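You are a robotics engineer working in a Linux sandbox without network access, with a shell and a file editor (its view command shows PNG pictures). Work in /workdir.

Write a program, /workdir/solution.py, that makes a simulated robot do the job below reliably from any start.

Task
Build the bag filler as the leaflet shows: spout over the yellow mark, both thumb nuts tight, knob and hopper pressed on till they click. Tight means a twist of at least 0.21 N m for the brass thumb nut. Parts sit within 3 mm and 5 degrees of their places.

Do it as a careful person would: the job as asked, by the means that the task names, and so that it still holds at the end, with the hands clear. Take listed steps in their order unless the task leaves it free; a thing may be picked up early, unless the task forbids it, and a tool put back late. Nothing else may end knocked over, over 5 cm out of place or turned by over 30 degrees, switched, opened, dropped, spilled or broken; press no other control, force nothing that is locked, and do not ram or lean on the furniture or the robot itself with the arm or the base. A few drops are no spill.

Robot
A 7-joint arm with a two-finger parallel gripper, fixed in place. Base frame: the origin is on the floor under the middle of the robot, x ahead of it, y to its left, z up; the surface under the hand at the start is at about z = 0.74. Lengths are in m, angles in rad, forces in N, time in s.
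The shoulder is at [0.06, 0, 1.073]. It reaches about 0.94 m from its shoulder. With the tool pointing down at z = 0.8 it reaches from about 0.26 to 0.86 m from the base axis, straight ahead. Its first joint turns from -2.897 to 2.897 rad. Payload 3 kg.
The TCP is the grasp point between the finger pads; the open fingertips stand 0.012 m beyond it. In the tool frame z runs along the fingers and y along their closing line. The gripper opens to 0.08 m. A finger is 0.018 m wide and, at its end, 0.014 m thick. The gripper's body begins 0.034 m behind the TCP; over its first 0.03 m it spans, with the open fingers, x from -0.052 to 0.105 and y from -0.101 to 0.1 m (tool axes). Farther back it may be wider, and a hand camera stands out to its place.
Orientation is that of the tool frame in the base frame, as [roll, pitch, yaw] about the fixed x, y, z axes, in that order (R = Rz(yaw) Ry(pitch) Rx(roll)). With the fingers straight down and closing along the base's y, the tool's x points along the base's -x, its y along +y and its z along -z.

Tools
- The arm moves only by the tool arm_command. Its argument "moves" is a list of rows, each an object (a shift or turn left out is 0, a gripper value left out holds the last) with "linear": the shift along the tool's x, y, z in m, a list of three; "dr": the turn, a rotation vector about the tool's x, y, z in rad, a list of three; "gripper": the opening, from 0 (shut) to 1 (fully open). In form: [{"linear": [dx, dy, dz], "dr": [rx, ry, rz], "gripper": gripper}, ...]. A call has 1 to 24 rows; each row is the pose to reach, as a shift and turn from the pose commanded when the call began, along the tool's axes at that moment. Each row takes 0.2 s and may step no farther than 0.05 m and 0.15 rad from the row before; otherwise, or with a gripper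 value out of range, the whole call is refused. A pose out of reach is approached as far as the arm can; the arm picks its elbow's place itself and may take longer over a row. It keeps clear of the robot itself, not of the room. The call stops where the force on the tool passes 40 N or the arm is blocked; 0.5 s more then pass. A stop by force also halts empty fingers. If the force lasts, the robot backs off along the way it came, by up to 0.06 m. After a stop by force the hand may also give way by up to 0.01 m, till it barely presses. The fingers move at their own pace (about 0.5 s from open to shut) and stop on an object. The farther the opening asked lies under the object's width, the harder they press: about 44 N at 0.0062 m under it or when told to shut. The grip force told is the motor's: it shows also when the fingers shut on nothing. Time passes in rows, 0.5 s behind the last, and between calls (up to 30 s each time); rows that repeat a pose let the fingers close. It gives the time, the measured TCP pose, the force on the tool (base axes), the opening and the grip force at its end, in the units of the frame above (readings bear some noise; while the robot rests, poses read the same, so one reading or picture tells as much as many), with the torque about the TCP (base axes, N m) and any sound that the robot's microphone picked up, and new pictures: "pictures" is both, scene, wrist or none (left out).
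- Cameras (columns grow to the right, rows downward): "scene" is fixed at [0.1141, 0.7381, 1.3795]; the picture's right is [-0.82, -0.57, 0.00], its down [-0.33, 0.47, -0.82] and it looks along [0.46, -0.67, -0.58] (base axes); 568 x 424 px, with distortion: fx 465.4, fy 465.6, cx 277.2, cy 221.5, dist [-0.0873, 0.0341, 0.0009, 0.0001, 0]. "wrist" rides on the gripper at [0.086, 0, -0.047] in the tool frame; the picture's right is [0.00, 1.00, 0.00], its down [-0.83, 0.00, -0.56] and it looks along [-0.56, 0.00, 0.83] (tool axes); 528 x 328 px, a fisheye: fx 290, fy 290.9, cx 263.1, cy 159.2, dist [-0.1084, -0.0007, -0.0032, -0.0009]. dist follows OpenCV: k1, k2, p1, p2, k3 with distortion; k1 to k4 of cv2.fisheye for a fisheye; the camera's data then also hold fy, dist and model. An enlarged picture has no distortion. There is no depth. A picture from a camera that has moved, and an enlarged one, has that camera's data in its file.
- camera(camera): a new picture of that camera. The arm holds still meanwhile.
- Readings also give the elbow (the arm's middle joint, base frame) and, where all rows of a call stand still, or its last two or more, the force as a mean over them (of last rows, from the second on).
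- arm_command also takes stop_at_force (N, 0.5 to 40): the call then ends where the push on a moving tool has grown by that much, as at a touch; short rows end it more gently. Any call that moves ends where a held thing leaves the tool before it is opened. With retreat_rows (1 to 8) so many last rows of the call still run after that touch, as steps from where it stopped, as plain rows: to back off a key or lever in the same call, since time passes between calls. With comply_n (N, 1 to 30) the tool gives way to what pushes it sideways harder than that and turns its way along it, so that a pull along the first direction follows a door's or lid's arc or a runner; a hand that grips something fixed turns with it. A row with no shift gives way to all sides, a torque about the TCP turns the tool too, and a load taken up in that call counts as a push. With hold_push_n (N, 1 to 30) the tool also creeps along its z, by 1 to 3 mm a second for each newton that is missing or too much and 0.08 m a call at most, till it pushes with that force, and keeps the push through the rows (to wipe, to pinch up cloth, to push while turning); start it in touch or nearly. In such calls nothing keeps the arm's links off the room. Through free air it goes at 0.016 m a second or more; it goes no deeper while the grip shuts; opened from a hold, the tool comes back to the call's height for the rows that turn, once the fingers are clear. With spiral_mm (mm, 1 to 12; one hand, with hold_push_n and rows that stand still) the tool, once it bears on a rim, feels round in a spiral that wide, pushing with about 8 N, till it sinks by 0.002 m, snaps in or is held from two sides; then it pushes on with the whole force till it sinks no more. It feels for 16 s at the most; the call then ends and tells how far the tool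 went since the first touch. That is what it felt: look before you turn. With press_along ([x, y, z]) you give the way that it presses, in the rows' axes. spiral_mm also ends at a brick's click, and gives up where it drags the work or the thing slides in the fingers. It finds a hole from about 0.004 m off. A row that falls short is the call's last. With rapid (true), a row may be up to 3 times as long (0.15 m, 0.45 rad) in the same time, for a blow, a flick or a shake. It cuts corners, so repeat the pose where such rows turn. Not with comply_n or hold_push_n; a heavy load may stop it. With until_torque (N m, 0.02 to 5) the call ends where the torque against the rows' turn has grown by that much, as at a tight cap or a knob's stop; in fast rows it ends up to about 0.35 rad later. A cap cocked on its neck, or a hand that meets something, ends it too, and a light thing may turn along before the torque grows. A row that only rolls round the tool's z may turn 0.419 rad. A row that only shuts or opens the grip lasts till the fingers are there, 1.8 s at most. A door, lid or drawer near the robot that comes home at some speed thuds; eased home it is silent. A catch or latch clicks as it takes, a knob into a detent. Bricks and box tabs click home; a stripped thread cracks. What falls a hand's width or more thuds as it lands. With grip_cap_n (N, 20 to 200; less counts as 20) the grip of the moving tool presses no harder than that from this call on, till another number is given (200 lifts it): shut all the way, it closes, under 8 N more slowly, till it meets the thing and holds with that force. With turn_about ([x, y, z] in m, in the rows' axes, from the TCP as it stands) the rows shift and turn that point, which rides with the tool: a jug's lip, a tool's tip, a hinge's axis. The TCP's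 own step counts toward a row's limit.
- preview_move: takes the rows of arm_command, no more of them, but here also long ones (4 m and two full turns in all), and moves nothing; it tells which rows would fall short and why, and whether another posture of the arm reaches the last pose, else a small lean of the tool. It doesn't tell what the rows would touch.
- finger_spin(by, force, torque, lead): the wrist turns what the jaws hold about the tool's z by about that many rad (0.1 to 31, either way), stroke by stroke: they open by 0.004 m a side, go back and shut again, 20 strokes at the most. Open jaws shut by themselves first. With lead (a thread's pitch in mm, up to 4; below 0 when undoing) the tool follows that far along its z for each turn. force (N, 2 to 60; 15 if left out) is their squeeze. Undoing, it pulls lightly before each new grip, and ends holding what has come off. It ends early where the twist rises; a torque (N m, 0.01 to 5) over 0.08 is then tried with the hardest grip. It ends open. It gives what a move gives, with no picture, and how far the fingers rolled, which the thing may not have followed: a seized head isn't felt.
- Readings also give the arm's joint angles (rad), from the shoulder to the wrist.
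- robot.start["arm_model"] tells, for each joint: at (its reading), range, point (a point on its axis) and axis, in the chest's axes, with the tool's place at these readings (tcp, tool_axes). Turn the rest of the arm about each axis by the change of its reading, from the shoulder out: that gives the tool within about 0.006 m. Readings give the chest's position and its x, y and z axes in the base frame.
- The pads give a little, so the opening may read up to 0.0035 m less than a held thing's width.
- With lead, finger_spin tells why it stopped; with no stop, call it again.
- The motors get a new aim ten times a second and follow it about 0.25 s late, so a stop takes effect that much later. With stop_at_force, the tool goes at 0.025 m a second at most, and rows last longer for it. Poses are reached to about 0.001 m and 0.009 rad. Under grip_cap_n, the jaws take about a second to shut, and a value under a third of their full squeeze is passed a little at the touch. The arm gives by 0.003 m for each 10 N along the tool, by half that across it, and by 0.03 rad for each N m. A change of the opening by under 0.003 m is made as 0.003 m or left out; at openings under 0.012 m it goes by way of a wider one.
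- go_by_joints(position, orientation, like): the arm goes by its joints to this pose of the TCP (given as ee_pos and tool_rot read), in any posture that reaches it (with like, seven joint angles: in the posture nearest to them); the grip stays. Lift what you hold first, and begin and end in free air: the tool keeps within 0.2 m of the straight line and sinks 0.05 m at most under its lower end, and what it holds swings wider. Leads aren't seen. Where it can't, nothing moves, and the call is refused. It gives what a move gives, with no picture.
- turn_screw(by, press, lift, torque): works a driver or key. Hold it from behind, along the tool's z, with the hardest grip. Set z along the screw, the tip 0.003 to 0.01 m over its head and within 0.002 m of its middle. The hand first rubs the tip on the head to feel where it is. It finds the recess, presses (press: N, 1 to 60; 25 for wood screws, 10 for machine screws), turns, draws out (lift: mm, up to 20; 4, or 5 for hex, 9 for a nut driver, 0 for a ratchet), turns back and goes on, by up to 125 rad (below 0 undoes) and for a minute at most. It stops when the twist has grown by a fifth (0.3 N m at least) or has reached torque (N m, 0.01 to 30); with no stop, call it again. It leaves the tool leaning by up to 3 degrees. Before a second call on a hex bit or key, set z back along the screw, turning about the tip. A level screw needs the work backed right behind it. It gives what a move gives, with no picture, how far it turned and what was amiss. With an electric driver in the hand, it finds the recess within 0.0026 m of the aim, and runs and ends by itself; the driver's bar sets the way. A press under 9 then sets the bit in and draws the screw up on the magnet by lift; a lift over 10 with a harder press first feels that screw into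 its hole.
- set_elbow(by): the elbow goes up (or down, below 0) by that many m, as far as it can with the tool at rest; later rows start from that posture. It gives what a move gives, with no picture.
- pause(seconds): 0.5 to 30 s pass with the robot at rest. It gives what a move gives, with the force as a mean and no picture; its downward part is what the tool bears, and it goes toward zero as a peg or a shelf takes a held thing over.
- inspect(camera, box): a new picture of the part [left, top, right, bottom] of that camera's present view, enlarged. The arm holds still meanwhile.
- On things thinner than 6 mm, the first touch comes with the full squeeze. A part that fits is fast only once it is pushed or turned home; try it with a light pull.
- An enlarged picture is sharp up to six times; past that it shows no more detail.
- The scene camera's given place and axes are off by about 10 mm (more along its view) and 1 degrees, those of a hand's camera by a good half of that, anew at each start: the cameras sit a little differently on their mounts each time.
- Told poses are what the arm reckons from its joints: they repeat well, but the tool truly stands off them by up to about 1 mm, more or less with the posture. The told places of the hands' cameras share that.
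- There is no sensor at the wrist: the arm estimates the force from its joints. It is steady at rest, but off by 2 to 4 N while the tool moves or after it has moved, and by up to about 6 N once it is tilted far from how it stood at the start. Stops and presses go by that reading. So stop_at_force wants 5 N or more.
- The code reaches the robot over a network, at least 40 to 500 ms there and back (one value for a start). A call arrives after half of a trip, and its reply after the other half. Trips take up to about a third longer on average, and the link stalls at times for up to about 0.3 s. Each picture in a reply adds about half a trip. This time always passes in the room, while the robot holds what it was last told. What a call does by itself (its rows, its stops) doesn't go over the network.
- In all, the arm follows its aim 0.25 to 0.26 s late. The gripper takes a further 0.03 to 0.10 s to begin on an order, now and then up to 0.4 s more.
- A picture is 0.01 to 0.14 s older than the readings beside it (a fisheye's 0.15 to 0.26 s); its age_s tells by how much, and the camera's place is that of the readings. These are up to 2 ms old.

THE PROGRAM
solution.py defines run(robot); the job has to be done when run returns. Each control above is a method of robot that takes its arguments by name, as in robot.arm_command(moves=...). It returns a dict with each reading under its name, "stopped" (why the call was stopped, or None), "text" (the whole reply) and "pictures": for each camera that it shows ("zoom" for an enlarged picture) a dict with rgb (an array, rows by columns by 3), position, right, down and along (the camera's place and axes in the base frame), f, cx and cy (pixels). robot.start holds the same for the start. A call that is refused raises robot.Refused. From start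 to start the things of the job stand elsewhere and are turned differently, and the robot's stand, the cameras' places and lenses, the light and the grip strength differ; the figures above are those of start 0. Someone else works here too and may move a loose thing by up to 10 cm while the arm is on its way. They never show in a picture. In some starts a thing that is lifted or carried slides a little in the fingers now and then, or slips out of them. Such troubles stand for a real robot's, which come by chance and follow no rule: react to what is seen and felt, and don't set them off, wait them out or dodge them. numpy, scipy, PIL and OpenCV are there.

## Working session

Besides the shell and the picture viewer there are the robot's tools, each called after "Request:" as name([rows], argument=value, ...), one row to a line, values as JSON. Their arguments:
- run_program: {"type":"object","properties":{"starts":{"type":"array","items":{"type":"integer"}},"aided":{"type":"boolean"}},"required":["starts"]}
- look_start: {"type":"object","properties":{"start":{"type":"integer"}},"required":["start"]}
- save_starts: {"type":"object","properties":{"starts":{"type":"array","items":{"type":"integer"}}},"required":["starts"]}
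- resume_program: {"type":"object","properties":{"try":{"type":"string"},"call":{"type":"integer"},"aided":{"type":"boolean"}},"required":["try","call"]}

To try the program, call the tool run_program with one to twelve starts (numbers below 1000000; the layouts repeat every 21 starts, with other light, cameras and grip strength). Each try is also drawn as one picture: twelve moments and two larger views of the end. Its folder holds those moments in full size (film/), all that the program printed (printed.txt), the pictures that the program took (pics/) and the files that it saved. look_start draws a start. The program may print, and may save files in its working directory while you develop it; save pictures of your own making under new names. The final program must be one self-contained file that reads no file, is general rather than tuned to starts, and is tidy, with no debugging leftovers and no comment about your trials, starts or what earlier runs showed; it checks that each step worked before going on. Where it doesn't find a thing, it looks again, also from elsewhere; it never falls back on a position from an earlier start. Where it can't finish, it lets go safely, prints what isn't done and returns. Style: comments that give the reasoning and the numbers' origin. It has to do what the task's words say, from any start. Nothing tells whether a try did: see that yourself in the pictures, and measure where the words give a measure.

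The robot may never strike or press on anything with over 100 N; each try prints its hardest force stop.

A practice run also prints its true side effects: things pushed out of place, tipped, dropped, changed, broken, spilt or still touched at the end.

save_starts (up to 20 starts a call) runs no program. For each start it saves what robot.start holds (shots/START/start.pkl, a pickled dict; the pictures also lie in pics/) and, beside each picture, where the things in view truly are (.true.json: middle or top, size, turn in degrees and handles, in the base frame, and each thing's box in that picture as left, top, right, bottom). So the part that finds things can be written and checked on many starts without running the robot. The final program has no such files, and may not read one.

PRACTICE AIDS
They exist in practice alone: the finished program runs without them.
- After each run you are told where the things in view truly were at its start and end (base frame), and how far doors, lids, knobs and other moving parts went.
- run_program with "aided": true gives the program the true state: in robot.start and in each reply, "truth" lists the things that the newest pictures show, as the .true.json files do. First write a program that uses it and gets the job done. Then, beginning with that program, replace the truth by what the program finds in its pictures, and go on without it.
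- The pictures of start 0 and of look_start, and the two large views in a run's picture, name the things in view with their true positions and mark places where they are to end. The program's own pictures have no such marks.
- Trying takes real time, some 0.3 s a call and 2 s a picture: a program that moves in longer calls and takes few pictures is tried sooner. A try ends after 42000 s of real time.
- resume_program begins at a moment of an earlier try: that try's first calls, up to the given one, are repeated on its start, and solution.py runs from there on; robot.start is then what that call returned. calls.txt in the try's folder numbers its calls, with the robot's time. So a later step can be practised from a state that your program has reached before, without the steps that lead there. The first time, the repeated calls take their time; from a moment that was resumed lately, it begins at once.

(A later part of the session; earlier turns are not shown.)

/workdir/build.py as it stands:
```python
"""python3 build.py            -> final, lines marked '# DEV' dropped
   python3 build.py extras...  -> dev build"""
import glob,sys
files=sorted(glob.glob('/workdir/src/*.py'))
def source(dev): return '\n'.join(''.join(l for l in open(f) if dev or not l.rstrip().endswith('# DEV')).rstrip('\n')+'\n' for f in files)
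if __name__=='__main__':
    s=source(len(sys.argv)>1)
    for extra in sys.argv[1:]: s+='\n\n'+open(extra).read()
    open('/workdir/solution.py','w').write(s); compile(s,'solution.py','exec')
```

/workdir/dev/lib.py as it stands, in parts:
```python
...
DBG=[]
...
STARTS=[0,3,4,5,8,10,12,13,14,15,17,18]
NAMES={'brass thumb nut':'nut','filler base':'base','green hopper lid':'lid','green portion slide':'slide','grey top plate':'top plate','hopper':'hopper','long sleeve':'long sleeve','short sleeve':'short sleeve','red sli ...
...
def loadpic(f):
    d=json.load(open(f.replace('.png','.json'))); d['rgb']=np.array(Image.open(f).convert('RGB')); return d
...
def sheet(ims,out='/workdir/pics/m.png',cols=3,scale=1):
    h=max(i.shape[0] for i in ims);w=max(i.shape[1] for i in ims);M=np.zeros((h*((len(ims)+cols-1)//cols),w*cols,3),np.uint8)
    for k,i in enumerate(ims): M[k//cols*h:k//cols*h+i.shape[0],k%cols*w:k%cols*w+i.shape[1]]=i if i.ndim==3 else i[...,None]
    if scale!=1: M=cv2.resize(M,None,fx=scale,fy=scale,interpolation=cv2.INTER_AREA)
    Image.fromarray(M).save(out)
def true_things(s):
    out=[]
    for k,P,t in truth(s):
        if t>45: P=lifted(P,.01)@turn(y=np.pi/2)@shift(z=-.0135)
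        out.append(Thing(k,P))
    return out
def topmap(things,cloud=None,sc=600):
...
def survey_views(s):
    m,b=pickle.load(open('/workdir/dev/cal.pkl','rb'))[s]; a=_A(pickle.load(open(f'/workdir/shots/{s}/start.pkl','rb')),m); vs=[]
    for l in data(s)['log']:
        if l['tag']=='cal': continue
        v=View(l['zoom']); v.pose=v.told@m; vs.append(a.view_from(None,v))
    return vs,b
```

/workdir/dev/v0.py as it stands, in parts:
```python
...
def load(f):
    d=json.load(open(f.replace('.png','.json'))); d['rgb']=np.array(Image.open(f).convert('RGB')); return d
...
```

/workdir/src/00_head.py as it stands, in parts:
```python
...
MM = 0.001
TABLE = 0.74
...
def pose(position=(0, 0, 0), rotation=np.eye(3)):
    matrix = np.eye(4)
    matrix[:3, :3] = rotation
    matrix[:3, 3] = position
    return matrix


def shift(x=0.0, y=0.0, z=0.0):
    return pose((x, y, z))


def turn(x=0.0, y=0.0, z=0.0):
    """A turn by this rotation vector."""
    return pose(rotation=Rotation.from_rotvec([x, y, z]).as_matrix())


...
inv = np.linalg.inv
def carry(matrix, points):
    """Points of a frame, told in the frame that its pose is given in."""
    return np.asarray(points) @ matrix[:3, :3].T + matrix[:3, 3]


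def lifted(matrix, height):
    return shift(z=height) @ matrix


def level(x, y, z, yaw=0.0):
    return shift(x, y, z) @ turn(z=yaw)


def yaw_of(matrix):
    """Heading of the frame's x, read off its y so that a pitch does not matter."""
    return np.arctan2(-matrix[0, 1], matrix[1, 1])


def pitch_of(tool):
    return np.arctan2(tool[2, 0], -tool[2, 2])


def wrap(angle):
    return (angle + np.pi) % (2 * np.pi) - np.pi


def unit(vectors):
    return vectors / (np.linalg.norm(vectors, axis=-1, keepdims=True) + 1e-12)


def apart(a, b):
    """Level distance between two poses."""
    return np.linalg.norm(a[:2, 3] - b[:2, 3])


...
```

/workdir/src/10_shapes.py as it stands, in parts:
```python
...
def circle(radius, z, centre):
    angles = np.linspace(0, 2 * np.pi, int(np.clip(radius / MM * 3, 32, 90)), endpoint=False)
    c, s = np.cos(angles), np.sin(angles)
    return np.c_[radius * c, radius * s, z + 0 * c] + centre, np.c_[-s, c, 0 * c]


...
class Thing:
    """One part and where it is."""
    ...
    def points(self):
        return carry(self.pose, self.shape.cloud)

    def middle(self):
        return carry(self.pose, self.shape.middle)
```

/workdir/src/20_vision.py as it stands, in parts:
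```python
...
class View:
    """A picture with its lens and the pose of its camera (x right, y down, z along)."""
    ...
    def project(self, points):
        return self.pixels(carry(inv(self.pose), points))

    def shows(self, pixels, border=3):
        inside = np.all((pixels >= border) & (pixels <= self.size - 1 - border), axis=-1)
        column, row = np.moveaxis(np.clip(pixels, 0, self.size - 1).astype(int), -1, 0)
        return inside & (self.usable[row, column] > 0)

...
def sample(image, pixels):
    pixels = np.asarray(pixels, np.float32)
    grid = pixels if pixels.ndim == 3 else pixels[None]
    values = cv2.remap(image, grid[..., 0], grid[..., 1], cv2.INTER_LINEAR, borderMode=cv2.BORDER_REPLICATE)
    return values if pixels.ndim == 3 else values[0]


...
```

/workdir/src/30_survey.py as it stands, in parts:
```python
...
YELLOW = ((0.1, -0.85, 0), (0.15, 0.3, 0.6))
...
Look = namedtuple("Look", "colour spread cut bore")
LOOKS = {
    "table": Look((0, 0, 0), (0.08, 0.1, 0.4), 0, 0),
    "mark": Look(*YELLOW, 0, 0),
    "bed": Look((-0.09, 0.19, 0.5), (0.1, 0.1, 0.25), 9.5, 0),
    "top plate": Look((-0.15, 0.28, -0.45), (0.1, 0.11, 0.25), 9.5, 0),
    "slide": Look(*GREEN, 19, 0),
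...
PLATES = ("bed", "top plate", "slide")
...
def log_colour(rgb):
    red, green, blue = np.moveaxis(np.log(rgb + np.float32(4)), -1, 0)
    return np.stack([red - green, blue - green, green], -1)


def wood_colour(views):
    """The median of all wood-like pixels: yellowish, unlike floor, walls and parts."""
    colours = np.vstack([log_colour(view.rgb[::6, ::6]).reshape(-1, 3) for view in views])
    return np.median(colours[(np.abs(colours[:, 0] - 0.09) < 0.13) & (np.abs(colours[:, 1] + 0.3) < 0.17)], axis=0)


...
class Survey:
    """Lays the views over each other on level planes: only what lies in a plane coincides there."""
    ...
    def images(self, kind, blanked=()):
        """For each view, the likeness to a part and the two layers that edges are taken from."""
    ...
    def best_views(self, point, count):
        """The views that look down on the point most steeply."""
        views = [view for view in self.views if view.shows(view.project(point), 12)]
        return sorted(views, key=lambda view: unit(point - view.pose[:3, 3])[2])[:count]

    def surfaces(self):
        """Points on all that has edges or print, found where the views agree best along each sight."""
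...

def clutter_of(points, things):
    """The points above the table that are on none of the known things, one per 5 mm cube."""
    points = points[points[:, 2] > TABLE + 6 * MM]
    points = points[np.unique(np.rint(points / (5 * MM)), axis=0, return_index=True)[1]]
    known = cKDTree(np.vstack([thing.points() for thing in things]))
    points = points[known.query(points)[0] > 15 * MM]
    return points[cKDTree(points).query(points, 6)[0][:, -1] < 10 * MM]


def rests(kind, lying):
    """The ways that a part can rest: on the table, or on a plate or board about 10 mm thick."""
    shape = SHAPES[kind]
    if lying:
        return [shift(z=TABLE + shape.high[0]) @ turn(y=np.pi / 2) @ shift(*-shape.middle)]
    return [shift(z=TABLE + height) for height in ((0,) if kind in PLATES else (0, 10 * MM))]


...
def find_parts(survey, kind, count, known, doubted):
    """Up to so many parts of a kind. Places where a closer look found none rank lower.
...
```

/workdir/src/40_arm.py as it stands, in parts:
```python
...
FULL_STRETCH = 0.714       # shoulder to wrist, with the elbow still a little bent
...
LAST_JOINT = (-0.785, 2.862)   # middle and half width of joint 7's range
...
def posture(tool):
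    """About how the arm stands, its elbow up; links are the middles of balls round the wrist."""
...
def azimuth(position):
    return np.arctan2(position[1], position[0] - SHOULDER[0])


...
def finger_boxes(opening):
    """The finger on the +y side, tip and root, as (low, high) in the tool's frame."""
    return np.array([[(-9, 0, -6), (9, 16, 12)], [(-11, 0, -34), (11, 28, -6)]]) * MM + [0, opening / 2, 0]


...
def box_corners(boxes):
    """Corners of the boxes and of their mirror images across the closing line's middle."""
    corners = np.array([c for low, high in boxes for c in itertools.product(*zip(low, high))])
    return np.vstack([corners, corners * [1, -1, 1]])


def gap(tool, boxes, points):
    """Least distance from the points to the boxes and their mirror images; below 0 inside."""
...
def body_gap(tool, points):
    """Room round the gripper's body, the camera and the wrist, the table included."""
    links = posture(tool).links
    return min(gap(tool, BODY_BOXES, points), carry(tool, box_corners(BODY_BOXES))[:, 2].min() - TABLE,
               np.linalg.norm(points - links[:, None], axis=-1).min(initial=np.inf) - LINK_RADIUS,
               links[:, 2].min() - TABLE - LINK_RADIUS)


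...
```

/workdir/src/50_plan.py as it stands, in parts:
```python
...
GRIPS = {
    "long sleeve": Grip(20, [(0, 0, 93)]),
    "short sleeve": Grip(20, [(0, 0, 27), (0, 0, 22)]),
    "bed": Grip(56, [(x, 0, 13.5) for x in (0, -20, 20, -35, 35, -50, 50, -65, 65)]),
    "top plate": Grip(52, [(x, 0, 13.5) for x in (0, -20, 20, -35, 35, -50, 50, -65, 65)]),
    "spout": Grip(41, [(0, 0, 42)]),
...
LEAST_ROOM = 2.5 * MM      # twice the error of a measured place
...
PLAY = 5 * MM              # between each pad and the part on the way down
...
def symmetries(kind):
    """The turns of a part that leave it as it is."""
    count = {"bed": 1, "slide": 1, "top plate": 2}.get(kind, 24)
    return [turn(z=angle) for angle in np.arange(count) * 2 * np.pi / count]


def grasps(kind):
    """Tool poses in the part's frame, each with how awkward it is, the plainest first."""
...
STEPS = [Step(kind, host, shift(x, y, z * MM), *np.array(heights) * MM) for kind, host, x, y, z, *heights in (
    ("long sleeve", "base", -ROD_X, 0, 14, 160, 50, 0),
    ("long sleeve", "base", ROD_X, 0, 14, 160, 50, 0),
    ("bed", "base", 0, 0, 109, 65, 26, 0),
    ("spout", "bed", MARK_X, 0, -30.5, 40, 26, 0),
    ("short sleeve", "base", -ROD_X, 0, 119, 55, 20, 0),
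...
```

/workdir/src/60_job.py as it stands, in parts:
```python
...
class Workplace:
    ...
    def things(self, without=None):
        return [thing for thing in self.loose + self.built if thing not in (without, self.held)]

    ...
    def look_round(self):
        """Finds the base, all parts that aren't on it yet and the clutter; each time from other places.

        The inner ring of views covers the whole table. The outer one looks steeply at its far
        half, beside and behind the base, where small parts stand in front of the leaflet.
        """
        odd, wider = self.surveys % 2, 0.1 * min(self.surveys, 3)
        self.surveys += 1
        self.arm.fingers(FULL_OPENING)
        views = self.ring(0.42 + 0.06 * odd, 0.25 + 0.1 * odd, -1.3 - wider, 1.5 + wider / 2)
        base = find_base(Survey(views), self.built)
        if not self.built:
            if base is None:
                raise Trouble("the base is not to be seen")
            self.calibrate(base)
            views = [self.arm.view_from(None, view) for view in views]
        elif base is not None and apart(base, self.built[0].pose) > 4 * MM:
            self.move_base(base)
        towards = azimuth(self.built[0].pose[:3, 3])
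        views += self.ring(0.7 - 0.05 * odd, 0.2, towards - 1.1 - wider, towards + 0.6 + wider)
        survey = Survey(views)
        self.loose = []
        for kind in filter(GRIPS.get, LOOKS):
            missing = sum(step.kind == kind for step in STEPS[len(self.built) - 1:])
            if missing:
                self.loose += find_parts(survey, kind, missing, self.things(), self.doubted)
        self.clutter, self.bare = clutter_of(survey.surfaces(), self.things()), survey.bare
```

```bash
cd /workdir/dev && cat > t_x2.py <<'E'
from lib import *
from collections import Counter
for s,k in ((4,6),(10,5),(14,2),(18,9)):
    T=true_things(s); cl,bare=pickle.load(open(f'world{s}.pkl','rb'))
    for t in T:
        if t.pose[2,2]<.9: t.pose=level(*t.middle()[:2],.75,yaw_of([x for x in T if x.kind=='top plate'][0].pose)+1.45)@turn(y=np.pi/2)@shift(z=-.0135)
    built=[t for t in T if t.kind=='base']; loose=[t for t in T if t not in built]
    for st in STEPS[:k]:
        p=max([t for t in loose if t.kind==st.kind],key=lambda t:round(t.middle()[2]/.003)-apart(t.pose,built[0].pose)); loose.remove(p); p.pose=[h for h in built if h.kind==st.host][0].pose@st.seat; built.append(p)
    st=STEPS[k]; part=[t for t in loose if t.kind==st.kind][0]
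    print('==',s,part.kind,np.round(part.middle(),3),'az',np.degrees(azimuth(part.middle())).round(),'yaw',np.degrees(yaw_of(part.pose)).round())
    others=[('clutter',cl)]+[(t.kind,t.points()) for t in loose+built if t is not part]
    others=[(n,p[np.linalg.norm(p[:,:2]-part.pose[:2,3],axis=1)<.3]) for n,p in others]
    rows=[]
    own=part.points()
    for aw,g in grasps(part.kind):
        ends = [np.eye(4), shift(z=part.shape.height) @ turn(y=np.pi)] if "sleeve" in part.kind else [np.eye(4)]
        for same in (end @ spin for end in ends for spin in symmetries(part.kind)):
            tool=part.pose@same@g
            if abs(tool[2,1])>.05 or tool[2,2]>-.6: continue
            tips = carry(tool, box_corners(finger_boxes(0)))[:, 2].min()
            raised = max(0, own[:, 2].min() + 1.5 * MM - tips); tool=lifted(tool,raised)
            P=posture(tool); op=GRIPS[part.kind].width*MM+PLAY
            bg=min((body_gap(tool,p),n) for n,p in others); fg=min((gap(tool,finger_boxes(op),p),n) for n,p in others)
            bad=max(0,P.stretch-FULL_STRETCH)+max(0,raised-.007)+max(0,LEAST_ROOM-bg[0])+max(0,LEAST_ROOM-fg[0])+.02*max(0,abs(P.joint7-LAST_JOINT[0])-2.66)
            rows.append((bad,f"pitch {np.degrees(pitch_of(tool)):.0f} yaw-az {np.degrees(wrap(yaw_of(tool)-azimuth(tool[:3,3]))):.0f} spot {g[0,3]*1e3:.0f} stretch {P.stretch:.3f} j7 {P.joint7:.2f} raised {raised*1e3:.1f} body {bg[0]*1e3:.1f} {bg[1]} fing {fg[0]*1e3:.1f} {fg[1]}"))
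    for r in sorted(rows)[:6]: print('  ',round(r[0]*1e3,1),r[1])
E
python3 t_x2.py
```

```text
== 4 slide [ 0.605 -0.028  0.756] az -3.0 yaw -3.0
   2.2 pitch 30 yaw-az -2 spot -8 stretch 0.571 j7 0.03 raised 0.0 body 3.1 hopper fing 0.3 base
   4.7 pitch 25 yaw-az -2 spot -8 stretch 0.552 j7 0.03 raised 0.0 body 0.1 short sleeve fing 0.3 base
   9.2 pitch 35 yaw-az -2 spot -8 stretch 0.591 j7 0.03 raised 0.0 body -4.5 hopper fing 0.3 base
   9.8 pitch 50 yaw-az 178 spot -30 stretch 0.385 j7 -3.07 raised 0.0 body -5.2 long sleeve fing 0.4 base
   10.7 pitch 40 yaw-az -2 spot -30 stretch 0.589 j7 0.04 raised 0.0 body -5.7 long sleeve fing 0.0 base
   11.1 pitch 20 yaw-az -2 spot -8 stretch 0.532 j7 0.03 raised 0.0 body -6.4 bed fing 0.3 base
== 10 short sleeve [0.759 0.466 0.75 ] az 34.0 yaw 79.0
   7.4 pitch -20 yaw-az 46 spot 0 stretch 0.715 j7 -0.89 raised 5.9 body -4.1 clutter fing 9.4 clutter
   8.8 pitch -20 yaw-az 46 spot 0 stretch 0.712 j7 -0.90 raised 5.9 body -6.3 clutter fing 9.4 clutter
   9.5 pitch -25 yaw-az 46 spot 0 stretch 0.707 j7 -0.93 raised 6.2 body -7.0 clutter fing 9.2 clutter
   11.6 pitch -15 yaw-az 46 spot 0 stretch 0.720 j7 -0.87 raised 5.4 body -3.2 clutter fing 9.5 clutter
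   12.9 pitch -25 yaw-az 46 spot 0 stretch 0.704 j7 -0.93 raised 6.2 body -10.4 clutter fing 9.3 clutter
   12.9 pitch -30 yaw-az 46 spot 0 stretch 0.701 j7 -0.97 raised 6.4 body -10.4 clutter fing 9.1 clutter
== 14 bed [0.306 0.74  0.748] az 72.0 yaw 49.0
   0.4 pitch -5 yaw-az -22 spot 20 stretch 0.704 j7 0.40 raised 0.7 body 2.1 base fing 9.4 top plate
   0.4 pitch 5 yaw-az 158 spot 20 stretch 0.704 j7 -2.75 raised 0.7 body 2.1 base fing 9.4 top plate
   0.5 pitch -0 yaw-az -23 spot 0 stretch 0.701 j7 0.39 raised 0.0 body 2.0 base fing 9.5 top plate
   0.5 pitch -0 yaw-az 157 spot 0 stretch 0.701 j7 -2.75 raised 0.0 body 2.0 base fing 9.5 top plate
   1.3 pitch -10 yaw-az 157 spot -20 stretch 0.715 j7 -2.75 raised 1.4 body 2.0 base fing 9.5 top plate
   1.3 pitch 10 yaw-az -23 spot -20 stretch 0.715 j7 0.39 raised 1.4 body 2.0 base fing 9.5 top plate
== 18 nut [0.788 0.419 0.748] az 30.0 yaw -9.0
   1.5 pitch -15 yaw-az -9 spot 0 stretch 0.716 j7 0.17 raised 0.0 body 4.6 clutter fing 33.5 clutter
   1.5 pitch 15 yaw-az 171 spot 0 stretch 0.716 j7 -2.97 raised 0.0 body 4.6 clutter fing 33.5 clutter
   4.0 pitch -20 yaw-az -9 spot 0 stretch 0.704 j7 0.18 raised 0.0 body -1.5 top plate fing 33.8 clutter
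   4.0 pitch 20 yaw-az 171 spot 0 stretch 0.704 j7 -2.96 raised 0.0 body -1.5 top plate fing 33.8 clutter
   4.1 pitch -20 yaw-az 6 spot 0 stretch 0.703 j7 -0.12 raised 0.0 body -1.6 clutter fing 33.5 clutter
   4.1 pitch 20 yaw-az -174 spot 0 stretch 0.703 j7 -3.26 raised 0.0 body -1.6 clutter fing 33.5 clutter
```

View /workdir/pics/m.png

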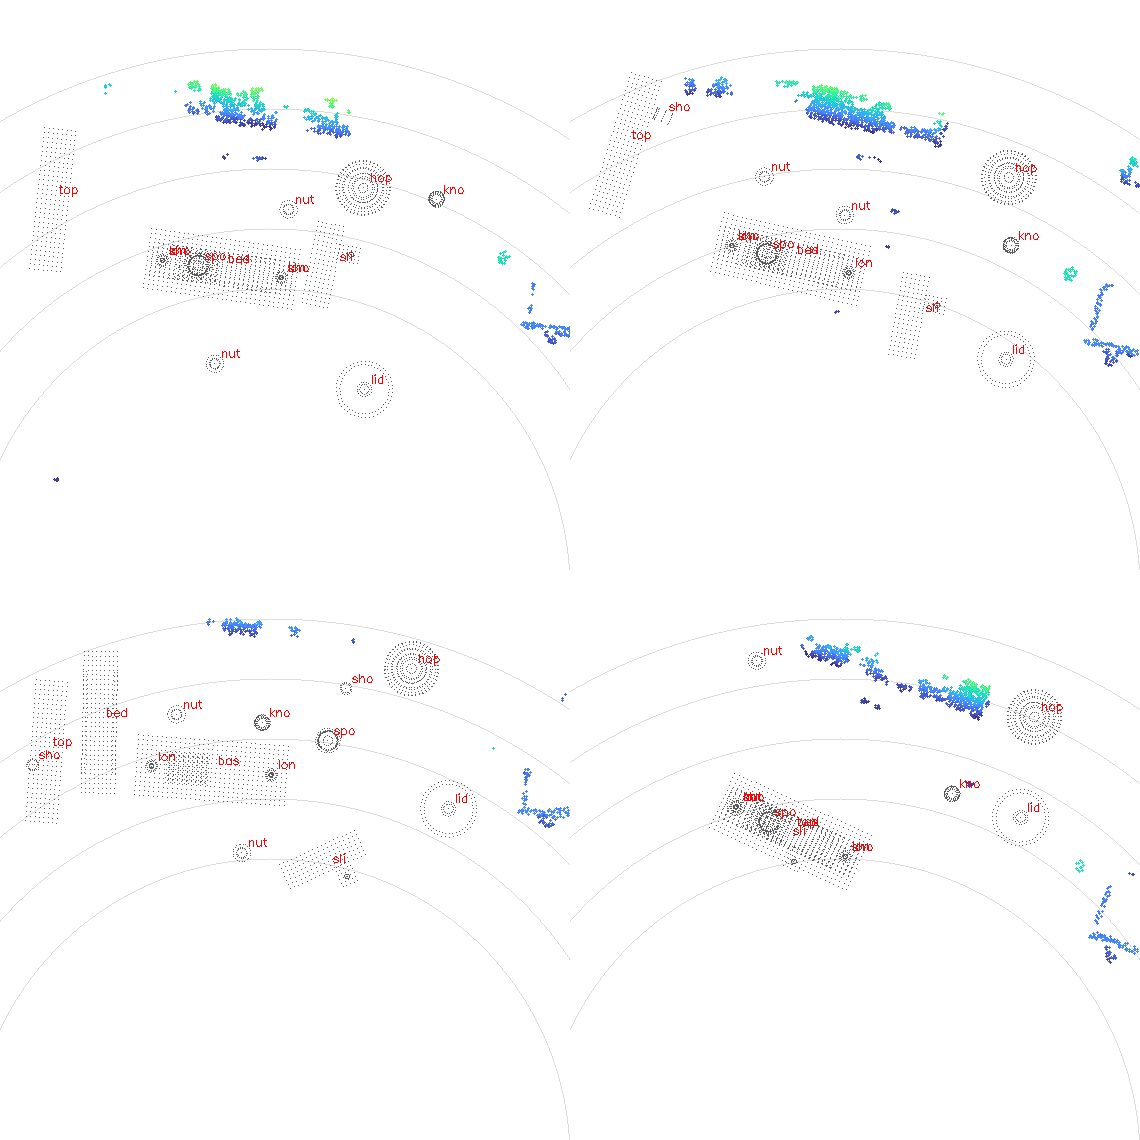

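```bash
cd /workdir/dev && cat > t_y.py <<'E'
from lib import *
ims=[]
for s,kind,ix in ((10,'short sleeve',0),(18,'nut',0)):
    T=true_things(s); part=max([t for t in T if t.kind==kind],key=lambda t:np.linalg.norm(t.middle()[:2]))
    vs,b=survey_views(s); S=Survey(vs); cl,bare=pickle.load(open(f'world{s}.pkl','rb'))
    for v in S.best_views(part.middle(),2):
        im=v.rgb.copy()
        for u in v.project(cl): cv2.circle(im,(int(u[0]),int(u[1])),1,(255,0,0),-1)
        ims.append(im)
    ims.append(cv2.resize(np.array(Image.open(f'/workdir/shots/{s}/pics/000_scene.png').convert('RGB')),(528,394)))
sheet(ims,cols=3)
E
python3 t_y.py
```

```text
(no output)
```

View /workdir/pics/m.png

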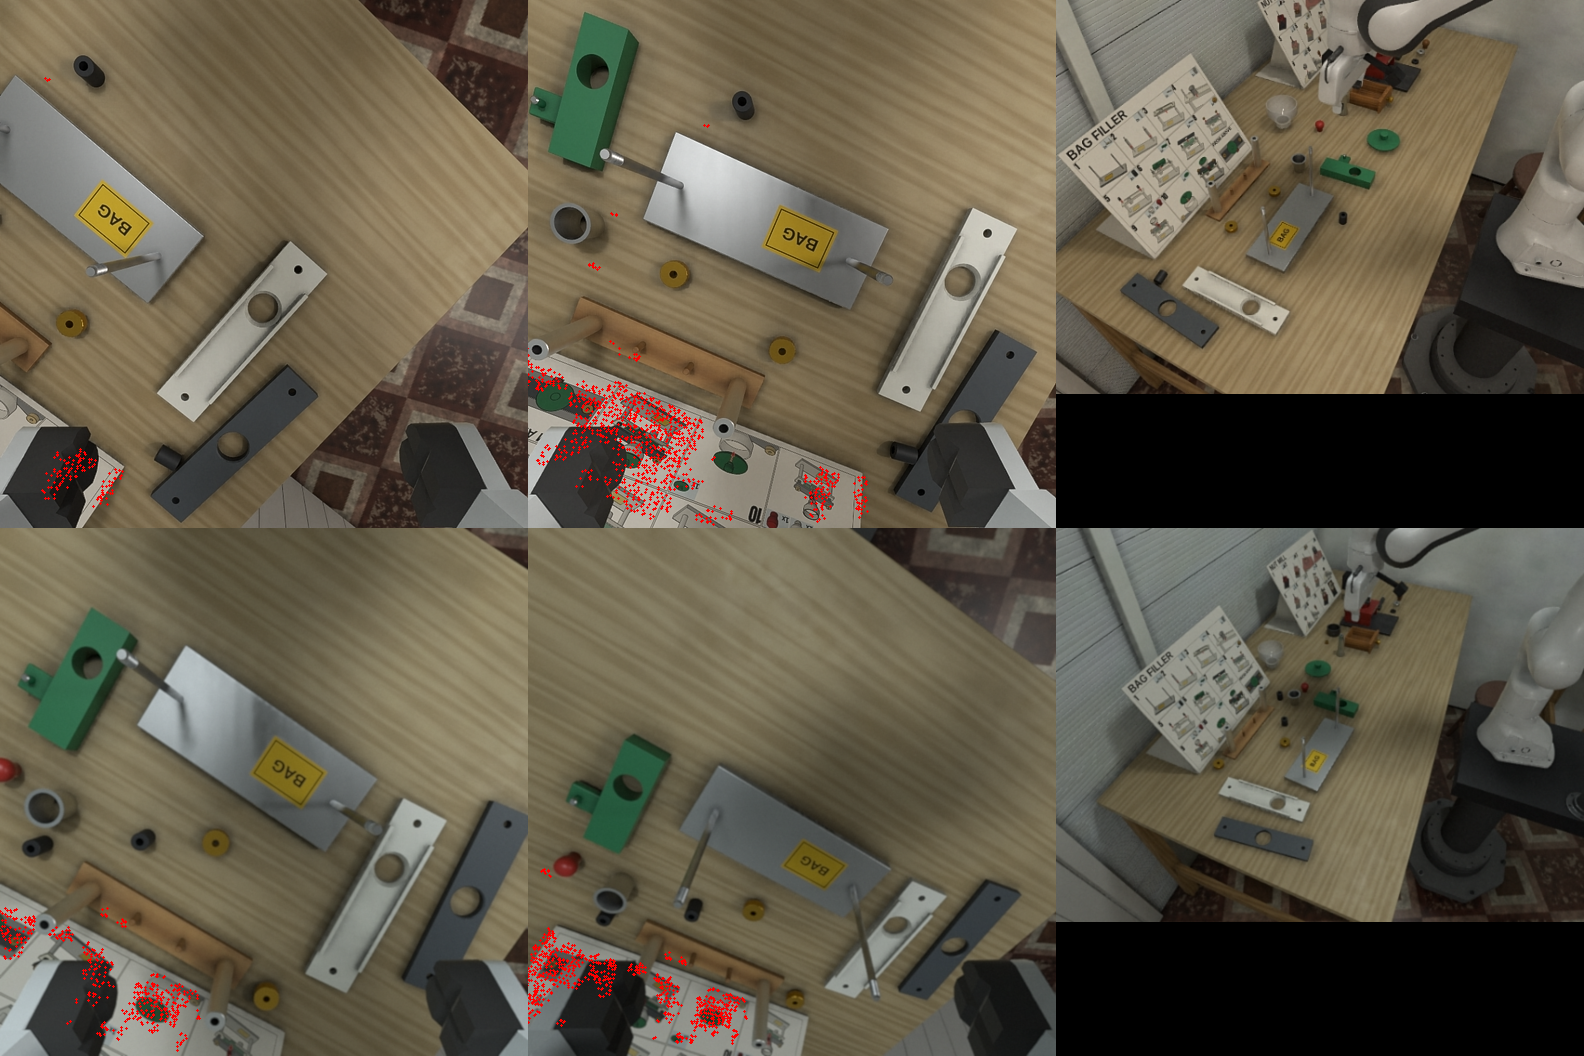

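```bash
cd /workdir/dev && cat > t_y.py <<'E'
from lib import *
for s in (0,10,18,14,3):
    for t in json.load(open(f'/workdir/shots/{s}/pics/000_scene.true.json'))['things']:
        if t['name'] not in NAMES: print(s,{k:v for k,v in t.items() if k not in('box',)})
    if s==10: print([t for t in json.load(open(f'/workdir/shots/{s}/pics/000_scene.true.json'))['things'] if 'short' in t['name']])
E
python3 t_y.py | cut -c1-330 | head -40; ls ../runs ../runs/010_start0
```

```text
0 {'name': 'grinding cone', 'centre': [0.655, -0.305, 0.783], 'size': [0.033, 0.031, 0.086], 'yaw': -90.0, 'tilt': 0, 'foot_top_z': [0.74, 0.827]}
0 {'name': 'wooden mill drawer', 'centre': [0.596, -0.405, 0.762], 'size': [0.108, 0.129, 0.045], 'yaw': -90.0, 'tilt': 0, 'foot_top_z': [0.74, 0.785]}
10 {'name': 'peg board', 'centre': [0.759, 0.158, 0.755], 'size': [0.23, 0.044, 0.03], 'yaw': -91.0, 'tilt': 0, 'foot_top_z': [0.74, 0.77]}
10 {'name': 'grinding cone', 'centre': [0.655, -0.255, 0.783], 'size': [0.033, 0.031, 0.086], 'yaw': -90.0, 'tilt': 0, 'foot_top_z': [0.74, 0.827]}
[{'name': 'short sleeve', 'centre': [0.759, 0.466, 0.749], 'size': [0.02, 0.02, 0.027], 'yaw': -173.0, 'tilt': 90, 'foot_top_z': [0.736, 0.762], 'box': [105, 290, 120, 307]}, {'name': 'short sleeve', 'centre': [0.474, 0.136, 0.753], 'size': [0.02, 0.02, 0.027], 'yaw': 154.0, 'tilt': 0, 'foot_top_z': [0.74, 0.767], 'box': [304, 2
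18 {'name': 'grinding cone', 'centre': [0.655, -0.205, 0.783], 'size': [0.033, 0.031, 0.086], 'yaw': -90.0, 'tilt': 0, 'foot_top_z': [0.74, 0.827]}
3 {'name': 'wooden mill drawer', 'centre': [0.17, -0.672, 0.762], 'size': [0.108, 0.129, 0.045], 'yaw': -135.0, 'tilt': 0, 'foot_top_z': [0.74, 0.785]}
3 {'name': 'grinding cone', 'centre': [0.283, -0.643, 0.783], 'size': [0.033, 0.031, 0.086], 'yaw': -135.0, 'tilt': 0, 'foot_top_z': [0.74, 0.827]}
../runs:
002_start0
003_start0
004_start0
005_start0
006_start0
007_start0
007_start10
007_start12
007_start13
007_start14
007_start15
007_start17
007_start18
007_start3
007_start4
007_start5
007_start8
008_start0
009_start0
010_start0
011_start0
012_start0

../runs/010_start0:
calls.txt
film
film.png
fits.pkl
pics
printed.txt
solution.py
states.pkl
surveys.pkl
```

```bash
cd /workdir/dev && cat > t_y.py <<'E'
from lib import *
st=pickle.load(open('/workdir/runs/010_start0/states.pkl','rb')); k=sorted(st)[0]; cl=st[k]['clutter']; print(st[k].keys())
def plane(P,rng=np.random.default_rng(0)):
    best=None
    for _ in range(500):
        a,b,c=P[rng.choice(len(P),3,replace=False)]; n=unit(np.cross(b-a,c-a)); m=np.abs((P-a)@n)<.004
        if abs(n[2])<.8 and (best is None or m.sum()>best.sum()): best=m
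    Q=P[best]; n=np.linalg.svd(Q-Q.mean(0))[2][2]; n*=np.sign(n[2]); return Q,n
Q,n=plane(cl); print(len(cl),len(Q),n,np.degrees(np.arccos(n[2])),Q.min(0),Q.max(0))
for s in STARTS:
    c,_=pickle.load(open(f'world{s}.pkl','rb')); q,m=plane(c); h=unit(np.cross([0,0,1],m)); print(s,len(c),len(q),m,np.degrees(np.arccos(m[2])).round(1),np.ptp(q@h).round(3),q[:,2].max().round(3))
v=View(dict(loadpic('/workdir/start0/pics/000_scene.png'))); im=v.rgb.copy()
for u in v.project(cl): cv2.circle(im,(int(u[0]),int(u[1])),0,(255,0,0),-1)
ims=[im]
S=pickle.load(open('/workdir/runs/010_start0/surveys.pkl','rb'))[0]
for d in S[-7:]: ims.append(cv2.imdecode(d['png'],1))
sheet(ims,cols=4,scale=.8)
E
python3 t_y.py
```

```text
dict_keys(['loose', 'built', 'clutter', 'bare', 'aim', 'mount_error', 'told_mount', 'surveys', 'lens'])
1215 755 [-0.8653  0.0002  0.5013] 59.91725527710608 [ 0.8063 -0.368   0.752 ] [0.8542 0.339  0.824 ]
0 1309 899 [-0.8615  0.0025  0.5078] 59.5 0.307 0.86
3 1213 822 [-0.6108  0.6078  0.5075] 59.5 0.773 0.84
4 963 601 [-0.8633  0.0063  0.5047] 59.7 0.408 0.86
5 1220 712 [-0.8609  0.0023  0.5088] 59.4 0.432 0.864
8 1208 850 [-0.8651  0.0204  0.5011] 59.9 0.437 0.86
10 1539 944 [-0.8635 -0.0162  0.5041] 59.7 0.828 0.848
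12 1001 539 [-0.8657 -0.006   0.5006] 60.0 0.888 0.844
13 779 327 [-0.5882 -0.6417  0.4923] 60.5 0.299 0.824
14 358 358 [0.0479 0.0196 0.9987] 3.0 1.148 0.876
15 744 132 [-0.6367 -0.2041  0.7436] 42.0 0.69 0.828
17 1079 685 [-0.8649 -0.0435  0.5001] 60.0 0.439 0.856
18 1349 779 [-0.8645  0.0024  0.5027] 59.8 0.831 0.844
```

View /workdir/pics/m.png

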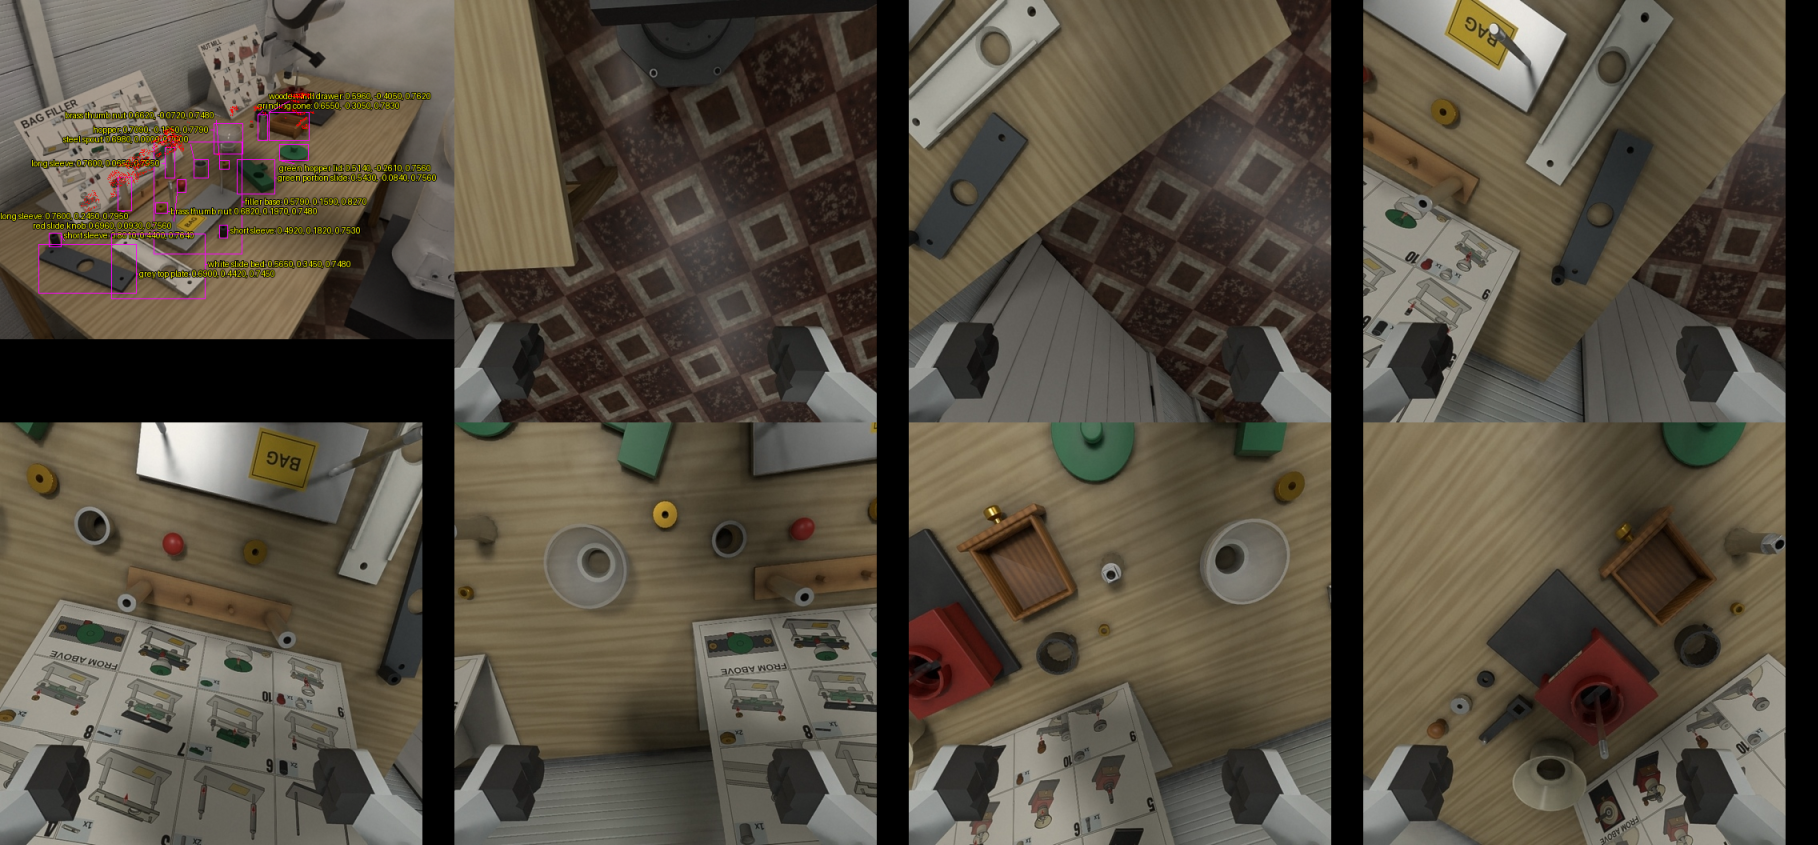

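```bash
cd /workdir/dev && cat t_id.py && cat > t_y.py <<'E'
from lib import *
def load_survey(run,i=0):
    vs=[]
    for d in pickle.load(open(f'/workdir/runs/{run}/surveys.pkl','rb'))[i]:
        v=View(dict(rgb=cv2.imdecode(d['png'],1),f=d['focal'][0],fy=d['focal'][1],cx=d['centre'][0],cy=d['centre'][1],position=d['told'][:3,3],right=d['told'][:3,0],down=d['told'][:3,1],along=d['told'][:3,2]))
        v.pose=d['pose']; v.usable=cv2.imdecode(d['usable'],0); vs.append(v)
    return vs
ims=[]
for s in (-1,10,18,3,13):
    if s<0: st=pickle.load(open('/workdir/runs/010_start0/states.pkl','rb')); cl=st[sorted(st)[0]]['clutter']; vs=load_survey('010_start0')
    else: cl,_=pickle.load(open(f'world{s}.pkl','rb')); vs,_=survey_views(s)
    best=(0,)
    for yaw in np.radians(np.arange(-90,90,.5)):
        F=level(0,0,TABLE,yaw)@turn(y=np.radians(30)); d=np.sort(carry(inv(F),cl)[:,0]); n=np.searchsorted(d,d+.005)-np.arange(len(d)); i=n.argmax()
        if n[i]>best[0]: best=(n[i],level(0,0,TABLE,yaw)@shift((d[i]+.0025)/np.cos(np.radians(30)))@turn(y=np.radians(30)),yaw)
    F=best[1]; print(s,best[0],np.degrees(best[2]),F[:3,3])
    Y,Z=np.meshgrid(np.arange(.6,-.8,-.001),np.arange(.36,-.03,-.001)); P=carry(F,np.dstack([0*Y,Y,Z])); acc=np.zeros(Y.shape+(3,)); cnt=np.zeros(Y.shape)
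    wood=wood_colour(vs)
    for v in vs:
        u=v.project(P); m=v.shows(u)&(carry(inv(v.pose),P)[...,2]>.05); acc+=sample(v.rgb,u)*m[...,None]; cnt+=m
    im=(acc/np.maximum(cnt,1)[...,None]); c=log_colour(im.astype(np.float32))-wood; ims.append(np.clip(im*1.5,0,255).astype(np.uint8)[150:])
    i=np.argmin(np.abs(Y[0]-np.median(carry(inv(F),cl[np.abs(carry(inv(F),cl)[:,0])<.003])[:,1]))); print('  paper',np.median(c[320:355,i-50:i+50].reshape(-1,3),0))
sheet(ims,cols=1)
E
python3 t_y.py
```

```text
from lib import *
from collections import Counter
for s in map(int,sys.argv[1:]):
    vs,b=survey_views(s); T=true_things(s); t0=time.time()
    cal=[v.pose for v in vs]
    for v in vs: v.pose=v.told
    f=find_base(Survey(vs[:len(vs)//2+1]),[]); msg=[f'base {np.round((f-b)[:2,3]*1e3)} {np.degrees(wrap(yaw_of(f)-yaw_of(b))):.0f} t{time.time()-t0:.0f}']
    for v,c in zip(vs,cal): v.pose=c
    S=Survey(vs); known=[Thing('base',b)]; worst=np.zeros(3); DBG.clear()
    for kind in list(LOOKS)[2:]:
        tr=[t for t in T if t.kind==kind]
        got=find_parts(S,kind,len(tr),known,[]); known=known+got
        for t in tr:
            d=min([(np.linalg.norm(t.middle()-g.middle()),g) for g in got],key=lambda x:x[0],default=(1,None))
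            if d[0]>.008 or (kind in PLATES and abs(np.sin((yaw_of(t.pose)-yaw_of(d[1].pose))/(1 if kind=='top plate' else 2)))>.03):
                msg.append(f'MISS {kind} {d[0]:.3f} '+str([(l,round(np.linalg.norm(p.middle()-t.middle())*1e3),round(a,2),round(c,2)) for k,l,p,a,c in DBG if k==kind]))
            else: worst=np.maximum(worst,np.abs(t.middle()-d[1].middle()))
    print(s,*msg,np.round(worst*1e3,1),'lying searched',{k for k,l,*_ in DBG if l},round(time.time()-t0),flush=True)
    bare=S.bare; Image.fromarray(topmap(known,np.c_[bare,np.full(len(bare),.85)])).save(f'/workdir/pics/bare{s}.png')
-1 564 0.0 [0.8025 0.     0.74  ]
  paper [-0.0818  0.1847  0.051 ]
10 725 1.0 [0.8083 0.0141 0.74  ]
  paper [-0.0857  0.1909  0.1154]
18 621 0.0 [0.8199 0.     0.74  ]
  paper [-0.0868  0.1934  0.306 ]
3 610 -45.0 [ 0.5804 -0.5804  0.74  ]
  paper [-0.0848  0.1931  0.3096]
13 258 47.5 [0.583  0.6362 0.74  ]
  paper [-0.0835  0.1956  0.2272]
```

View /workdir/pics/m.png

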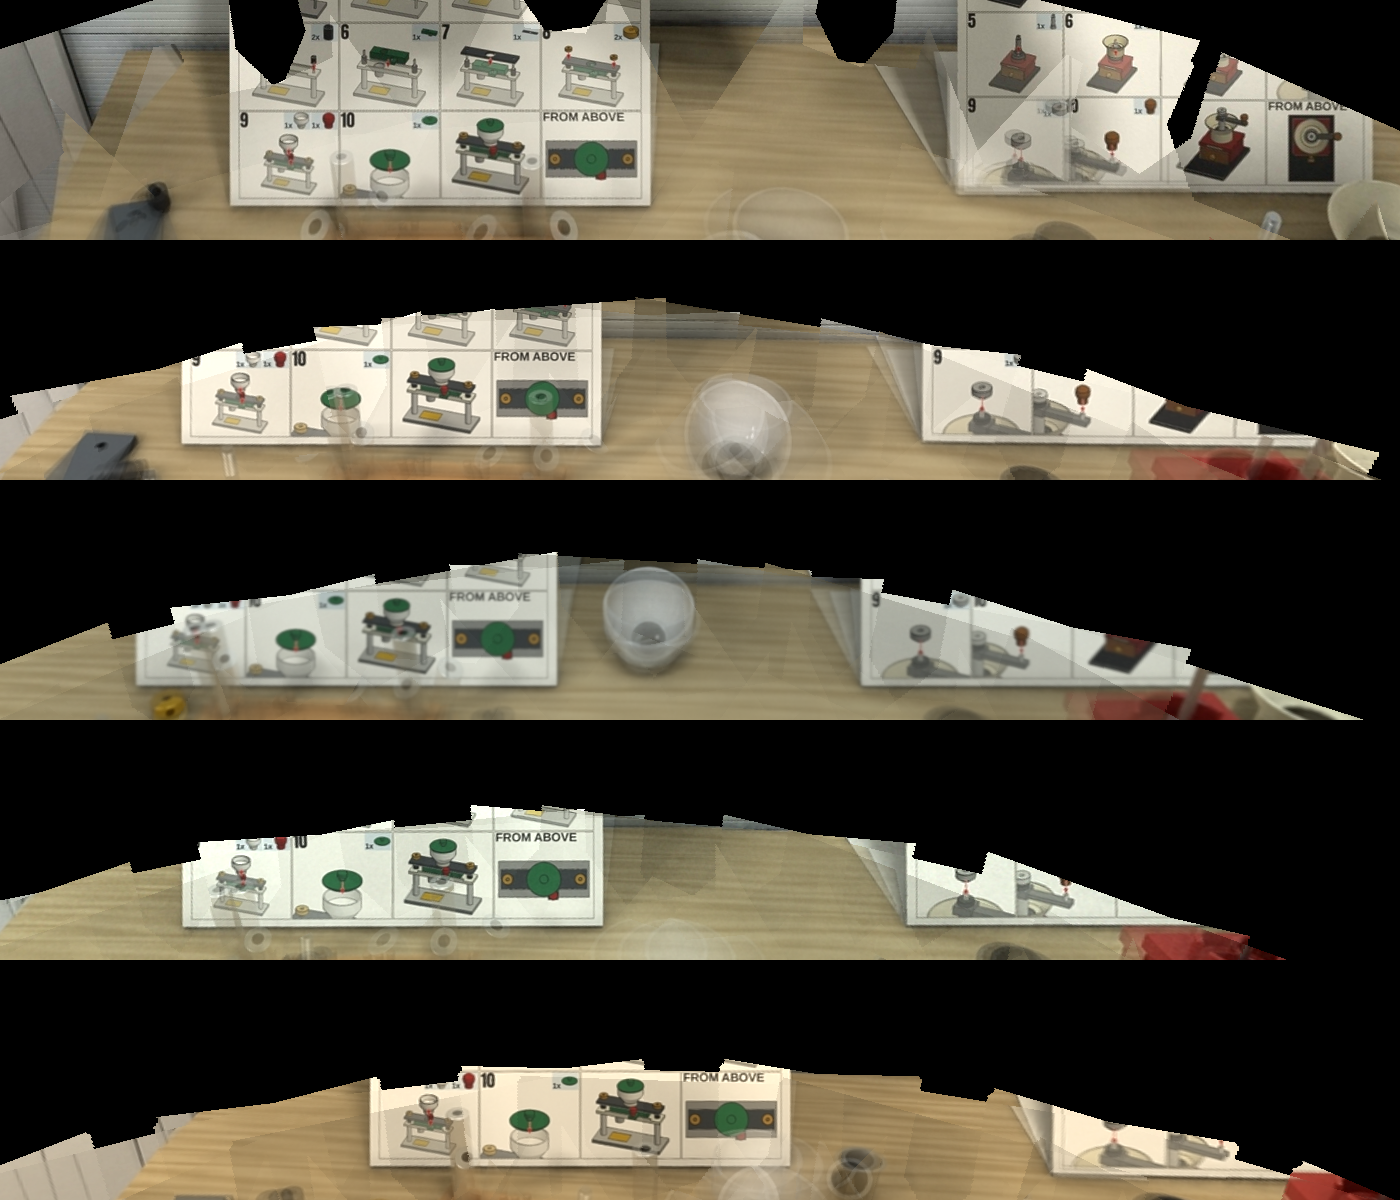

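```bash
cd /workdir && python3 - <<'E'
import re
p='src/30_survey.py'; s=open(p).read()
s=s.replace('''    "mark": Look(*YELLOW, 0, 0),
''','''    "paper": Look((-0.09, 0.19, 0.2), (0.08, 0.09, 0.45), 0, 0),
    "mark": Look(*YELLOW, 0, 0),
''')
old=s[s.index('\n\ndef clutter_of'):s.index('\n\ndef rests')]
new='''
    def leaflets(self, points, things):
        """Points all over the two leaflets, A3 boards that lean back by 30 degrees side by side.

        The views agree only on bits of print. Most of the given points are such bits, which tells
        the plane; the paper along its foot then tells where each board ends.
        """
        lean, step = np.radians(30), 7 * MM

        def crowd(yaw):
            depths = np.sort(carry(inv(level(0, 0, TABLE, yaw) @ turn(y=lean)), points)[:, 0])
            counts = np.searchsorted(depths, depths + 5 * MM) - np.arange(len(depths))
            return counts.max(), yaw, depths[counts.argmax()] + 2.5 * MM

        boards = np.zeros((0, 3))
        if len(points) < 100:
            return boards
        count, yaw, depth = max(map(crowd, np.radians(np.arange(-120, 120, 0.5))))
        plane = level(0, 0, TABLE, yaw) @ shift(depth / np.cos(lean)) @ turn(y=lean)
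        sheet = np.stack(np.meshgrid(0, np.arange(-1, 1, step), np.arange(0, 0.3, step)), -1)[:, 0]
        feet = carry(plane, sheet[:, 1:4])
        votes = np.zeros(len(sheet))
        for view, image in zip(self.views, self.images("paper", things)):
            pixels = view.project(feet)
            votes += ((sample(image[..., 0], pixels) - 0.3) * view.shows(pixels)).sum(1)
        width = round(0.42 / step) + 1
        scores = np.convolve(np.sign(votes), np.ones(width), "valid")
        for _ in range(2):
            first = np.argmax(scores)
            if count > 60 and scores[first] > width / 4:
                boards = np.vstack([boards, carry(plane, sheet[first:first + width].reshape(-1, 3))])
            scores[max(first - width, 0):first + width] = 0
        return boards

    def clutter(self, things):
        """Points on all above the table that is none of the known things, one per 5 mm cube."""
        def away_from(known, points):
            return points[cKDTree(known).query(points)[0] > 15 * MM]

        points = self.surfaces()
        points = points[points[:, 2] > TABLE + 6 * MM]
        points = points[np.unique(np.rint(points / (5 * MM)), axis=0, return_index=True)[1]]
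        points = away_from(np.vstack([thing.points() for thing in things]), points)
        boards = self.leaflets(points, things)
        points = away_from(boards, points)
        return np.vstack([boards, points[cKDTree(points).query(points, 6)[0][:, -1] < 10 * MM]])
'''
s=s.replace(old,new)
open(p,'w').write(s)
p='src/60_job.py'; s=open(p).read()
s=s.replace("clutter_of(survey.surfaces(), self.things()), survey.bare","survey.clutter(self.things()), survey.bare")
open(p,'w').write(s)
E
cd dev && cat > t_world.py <<'E'
from lib import *
for s in map(int,sys.argv[1:]):
    vs,b=survey_views(s); T=true_things(s); t0=time.time()
    S=Survey(vs); known=[Thing('base',b)]; worst=np.zeros(3); DBG.clear(); msg=[]
    for kind in filter(GRIPS.get,LOOKS):
        tr=[t for t in T if t.kind==kind]
        got=find_parts(S,kind,len(tr),known,[]); known=known+got
        for t in tr:
            d=min([(np.linalg.norm(t.middle()-g.middle()),g) for g in got],key=lambda x:x[0],default=(1,None))
            if d[0]>.008 or (kind in PLATES and abs(np.sin((yaw_of(t.pose)-yaw_of(d[1].pose))/(1 if kind=='top plate' else 2)))>.03): msg.append(f'MISS {kind} {d[0]:.3f}')
            else: worst=np.maximum(worst,np.abs(t.middle()-d[1].middle()))
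    t1=time.time(); cl=S.clutter(known)
    print(s,*msg,np.round(worst*1e3,1),'lying searched',{k for k,l,*_ in DBG if l},round(t1-t0),round(time.time()-t1),len(cl),flush=True)
    pickle.dump(dict(things=[(t.kind,t.pose) for t in known],clutter=cl,bare=S.bare),open(f'w{s}.pkl','wb'))
E
(python3 t_world.py 0 3 4 5 8 10 > a.txt 2>&1 &  python3 t_world.py 12 13 14 15 17 18 > b.txt 2>&1; wait); cat a.txt b.txt
cat > t_y.py <<'E'
from lib import *
ims=[]
for s in STARTS:
    w=pickle.load(open(f'w{s}.pkl','rb')); ims.append(topmap([Thing(*t) for t in w['things']],w['clutter'],sc=430))
sheet(ims,cols=4)
E
python3 t_y.py
```

```text
0 [1.3 1.1 0. ] lying searched {'short sleeve'} 32 7 5540
3 [1.9 1.9 0. ] lying searched set() 30 7 5533
4 [1.1 1.  0. ] lying searched set() 27 8 5537
5 [1.1 2.4 4. ] lying searched {'short sleeve'} 30 6 5689
8 [0.6 0.8 0. ] lying searched set() 26 6 5544
10 [1.6 0.7 4. ] lying searched {'short sleeve'} 30 6 5707
12 MISS long sleeve 0.181 [0.9 1.5 0. ] lying searched {'long sleeve'} 36 6 5669
13 [1.2 0.8 0. ] lying searched set() 27 6 5632
14 [1.4 1.2 0. ] lying searched set() 27 5 358
15 [1.4 2.4 0. ] lying searched set() 25 5 5805
17 [0.6 1.1 0. ] lying searched set() 25 7 5508
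18 [1.4 1.8 0. ] lying searched {'long sleeve'} 31 5 5734
```

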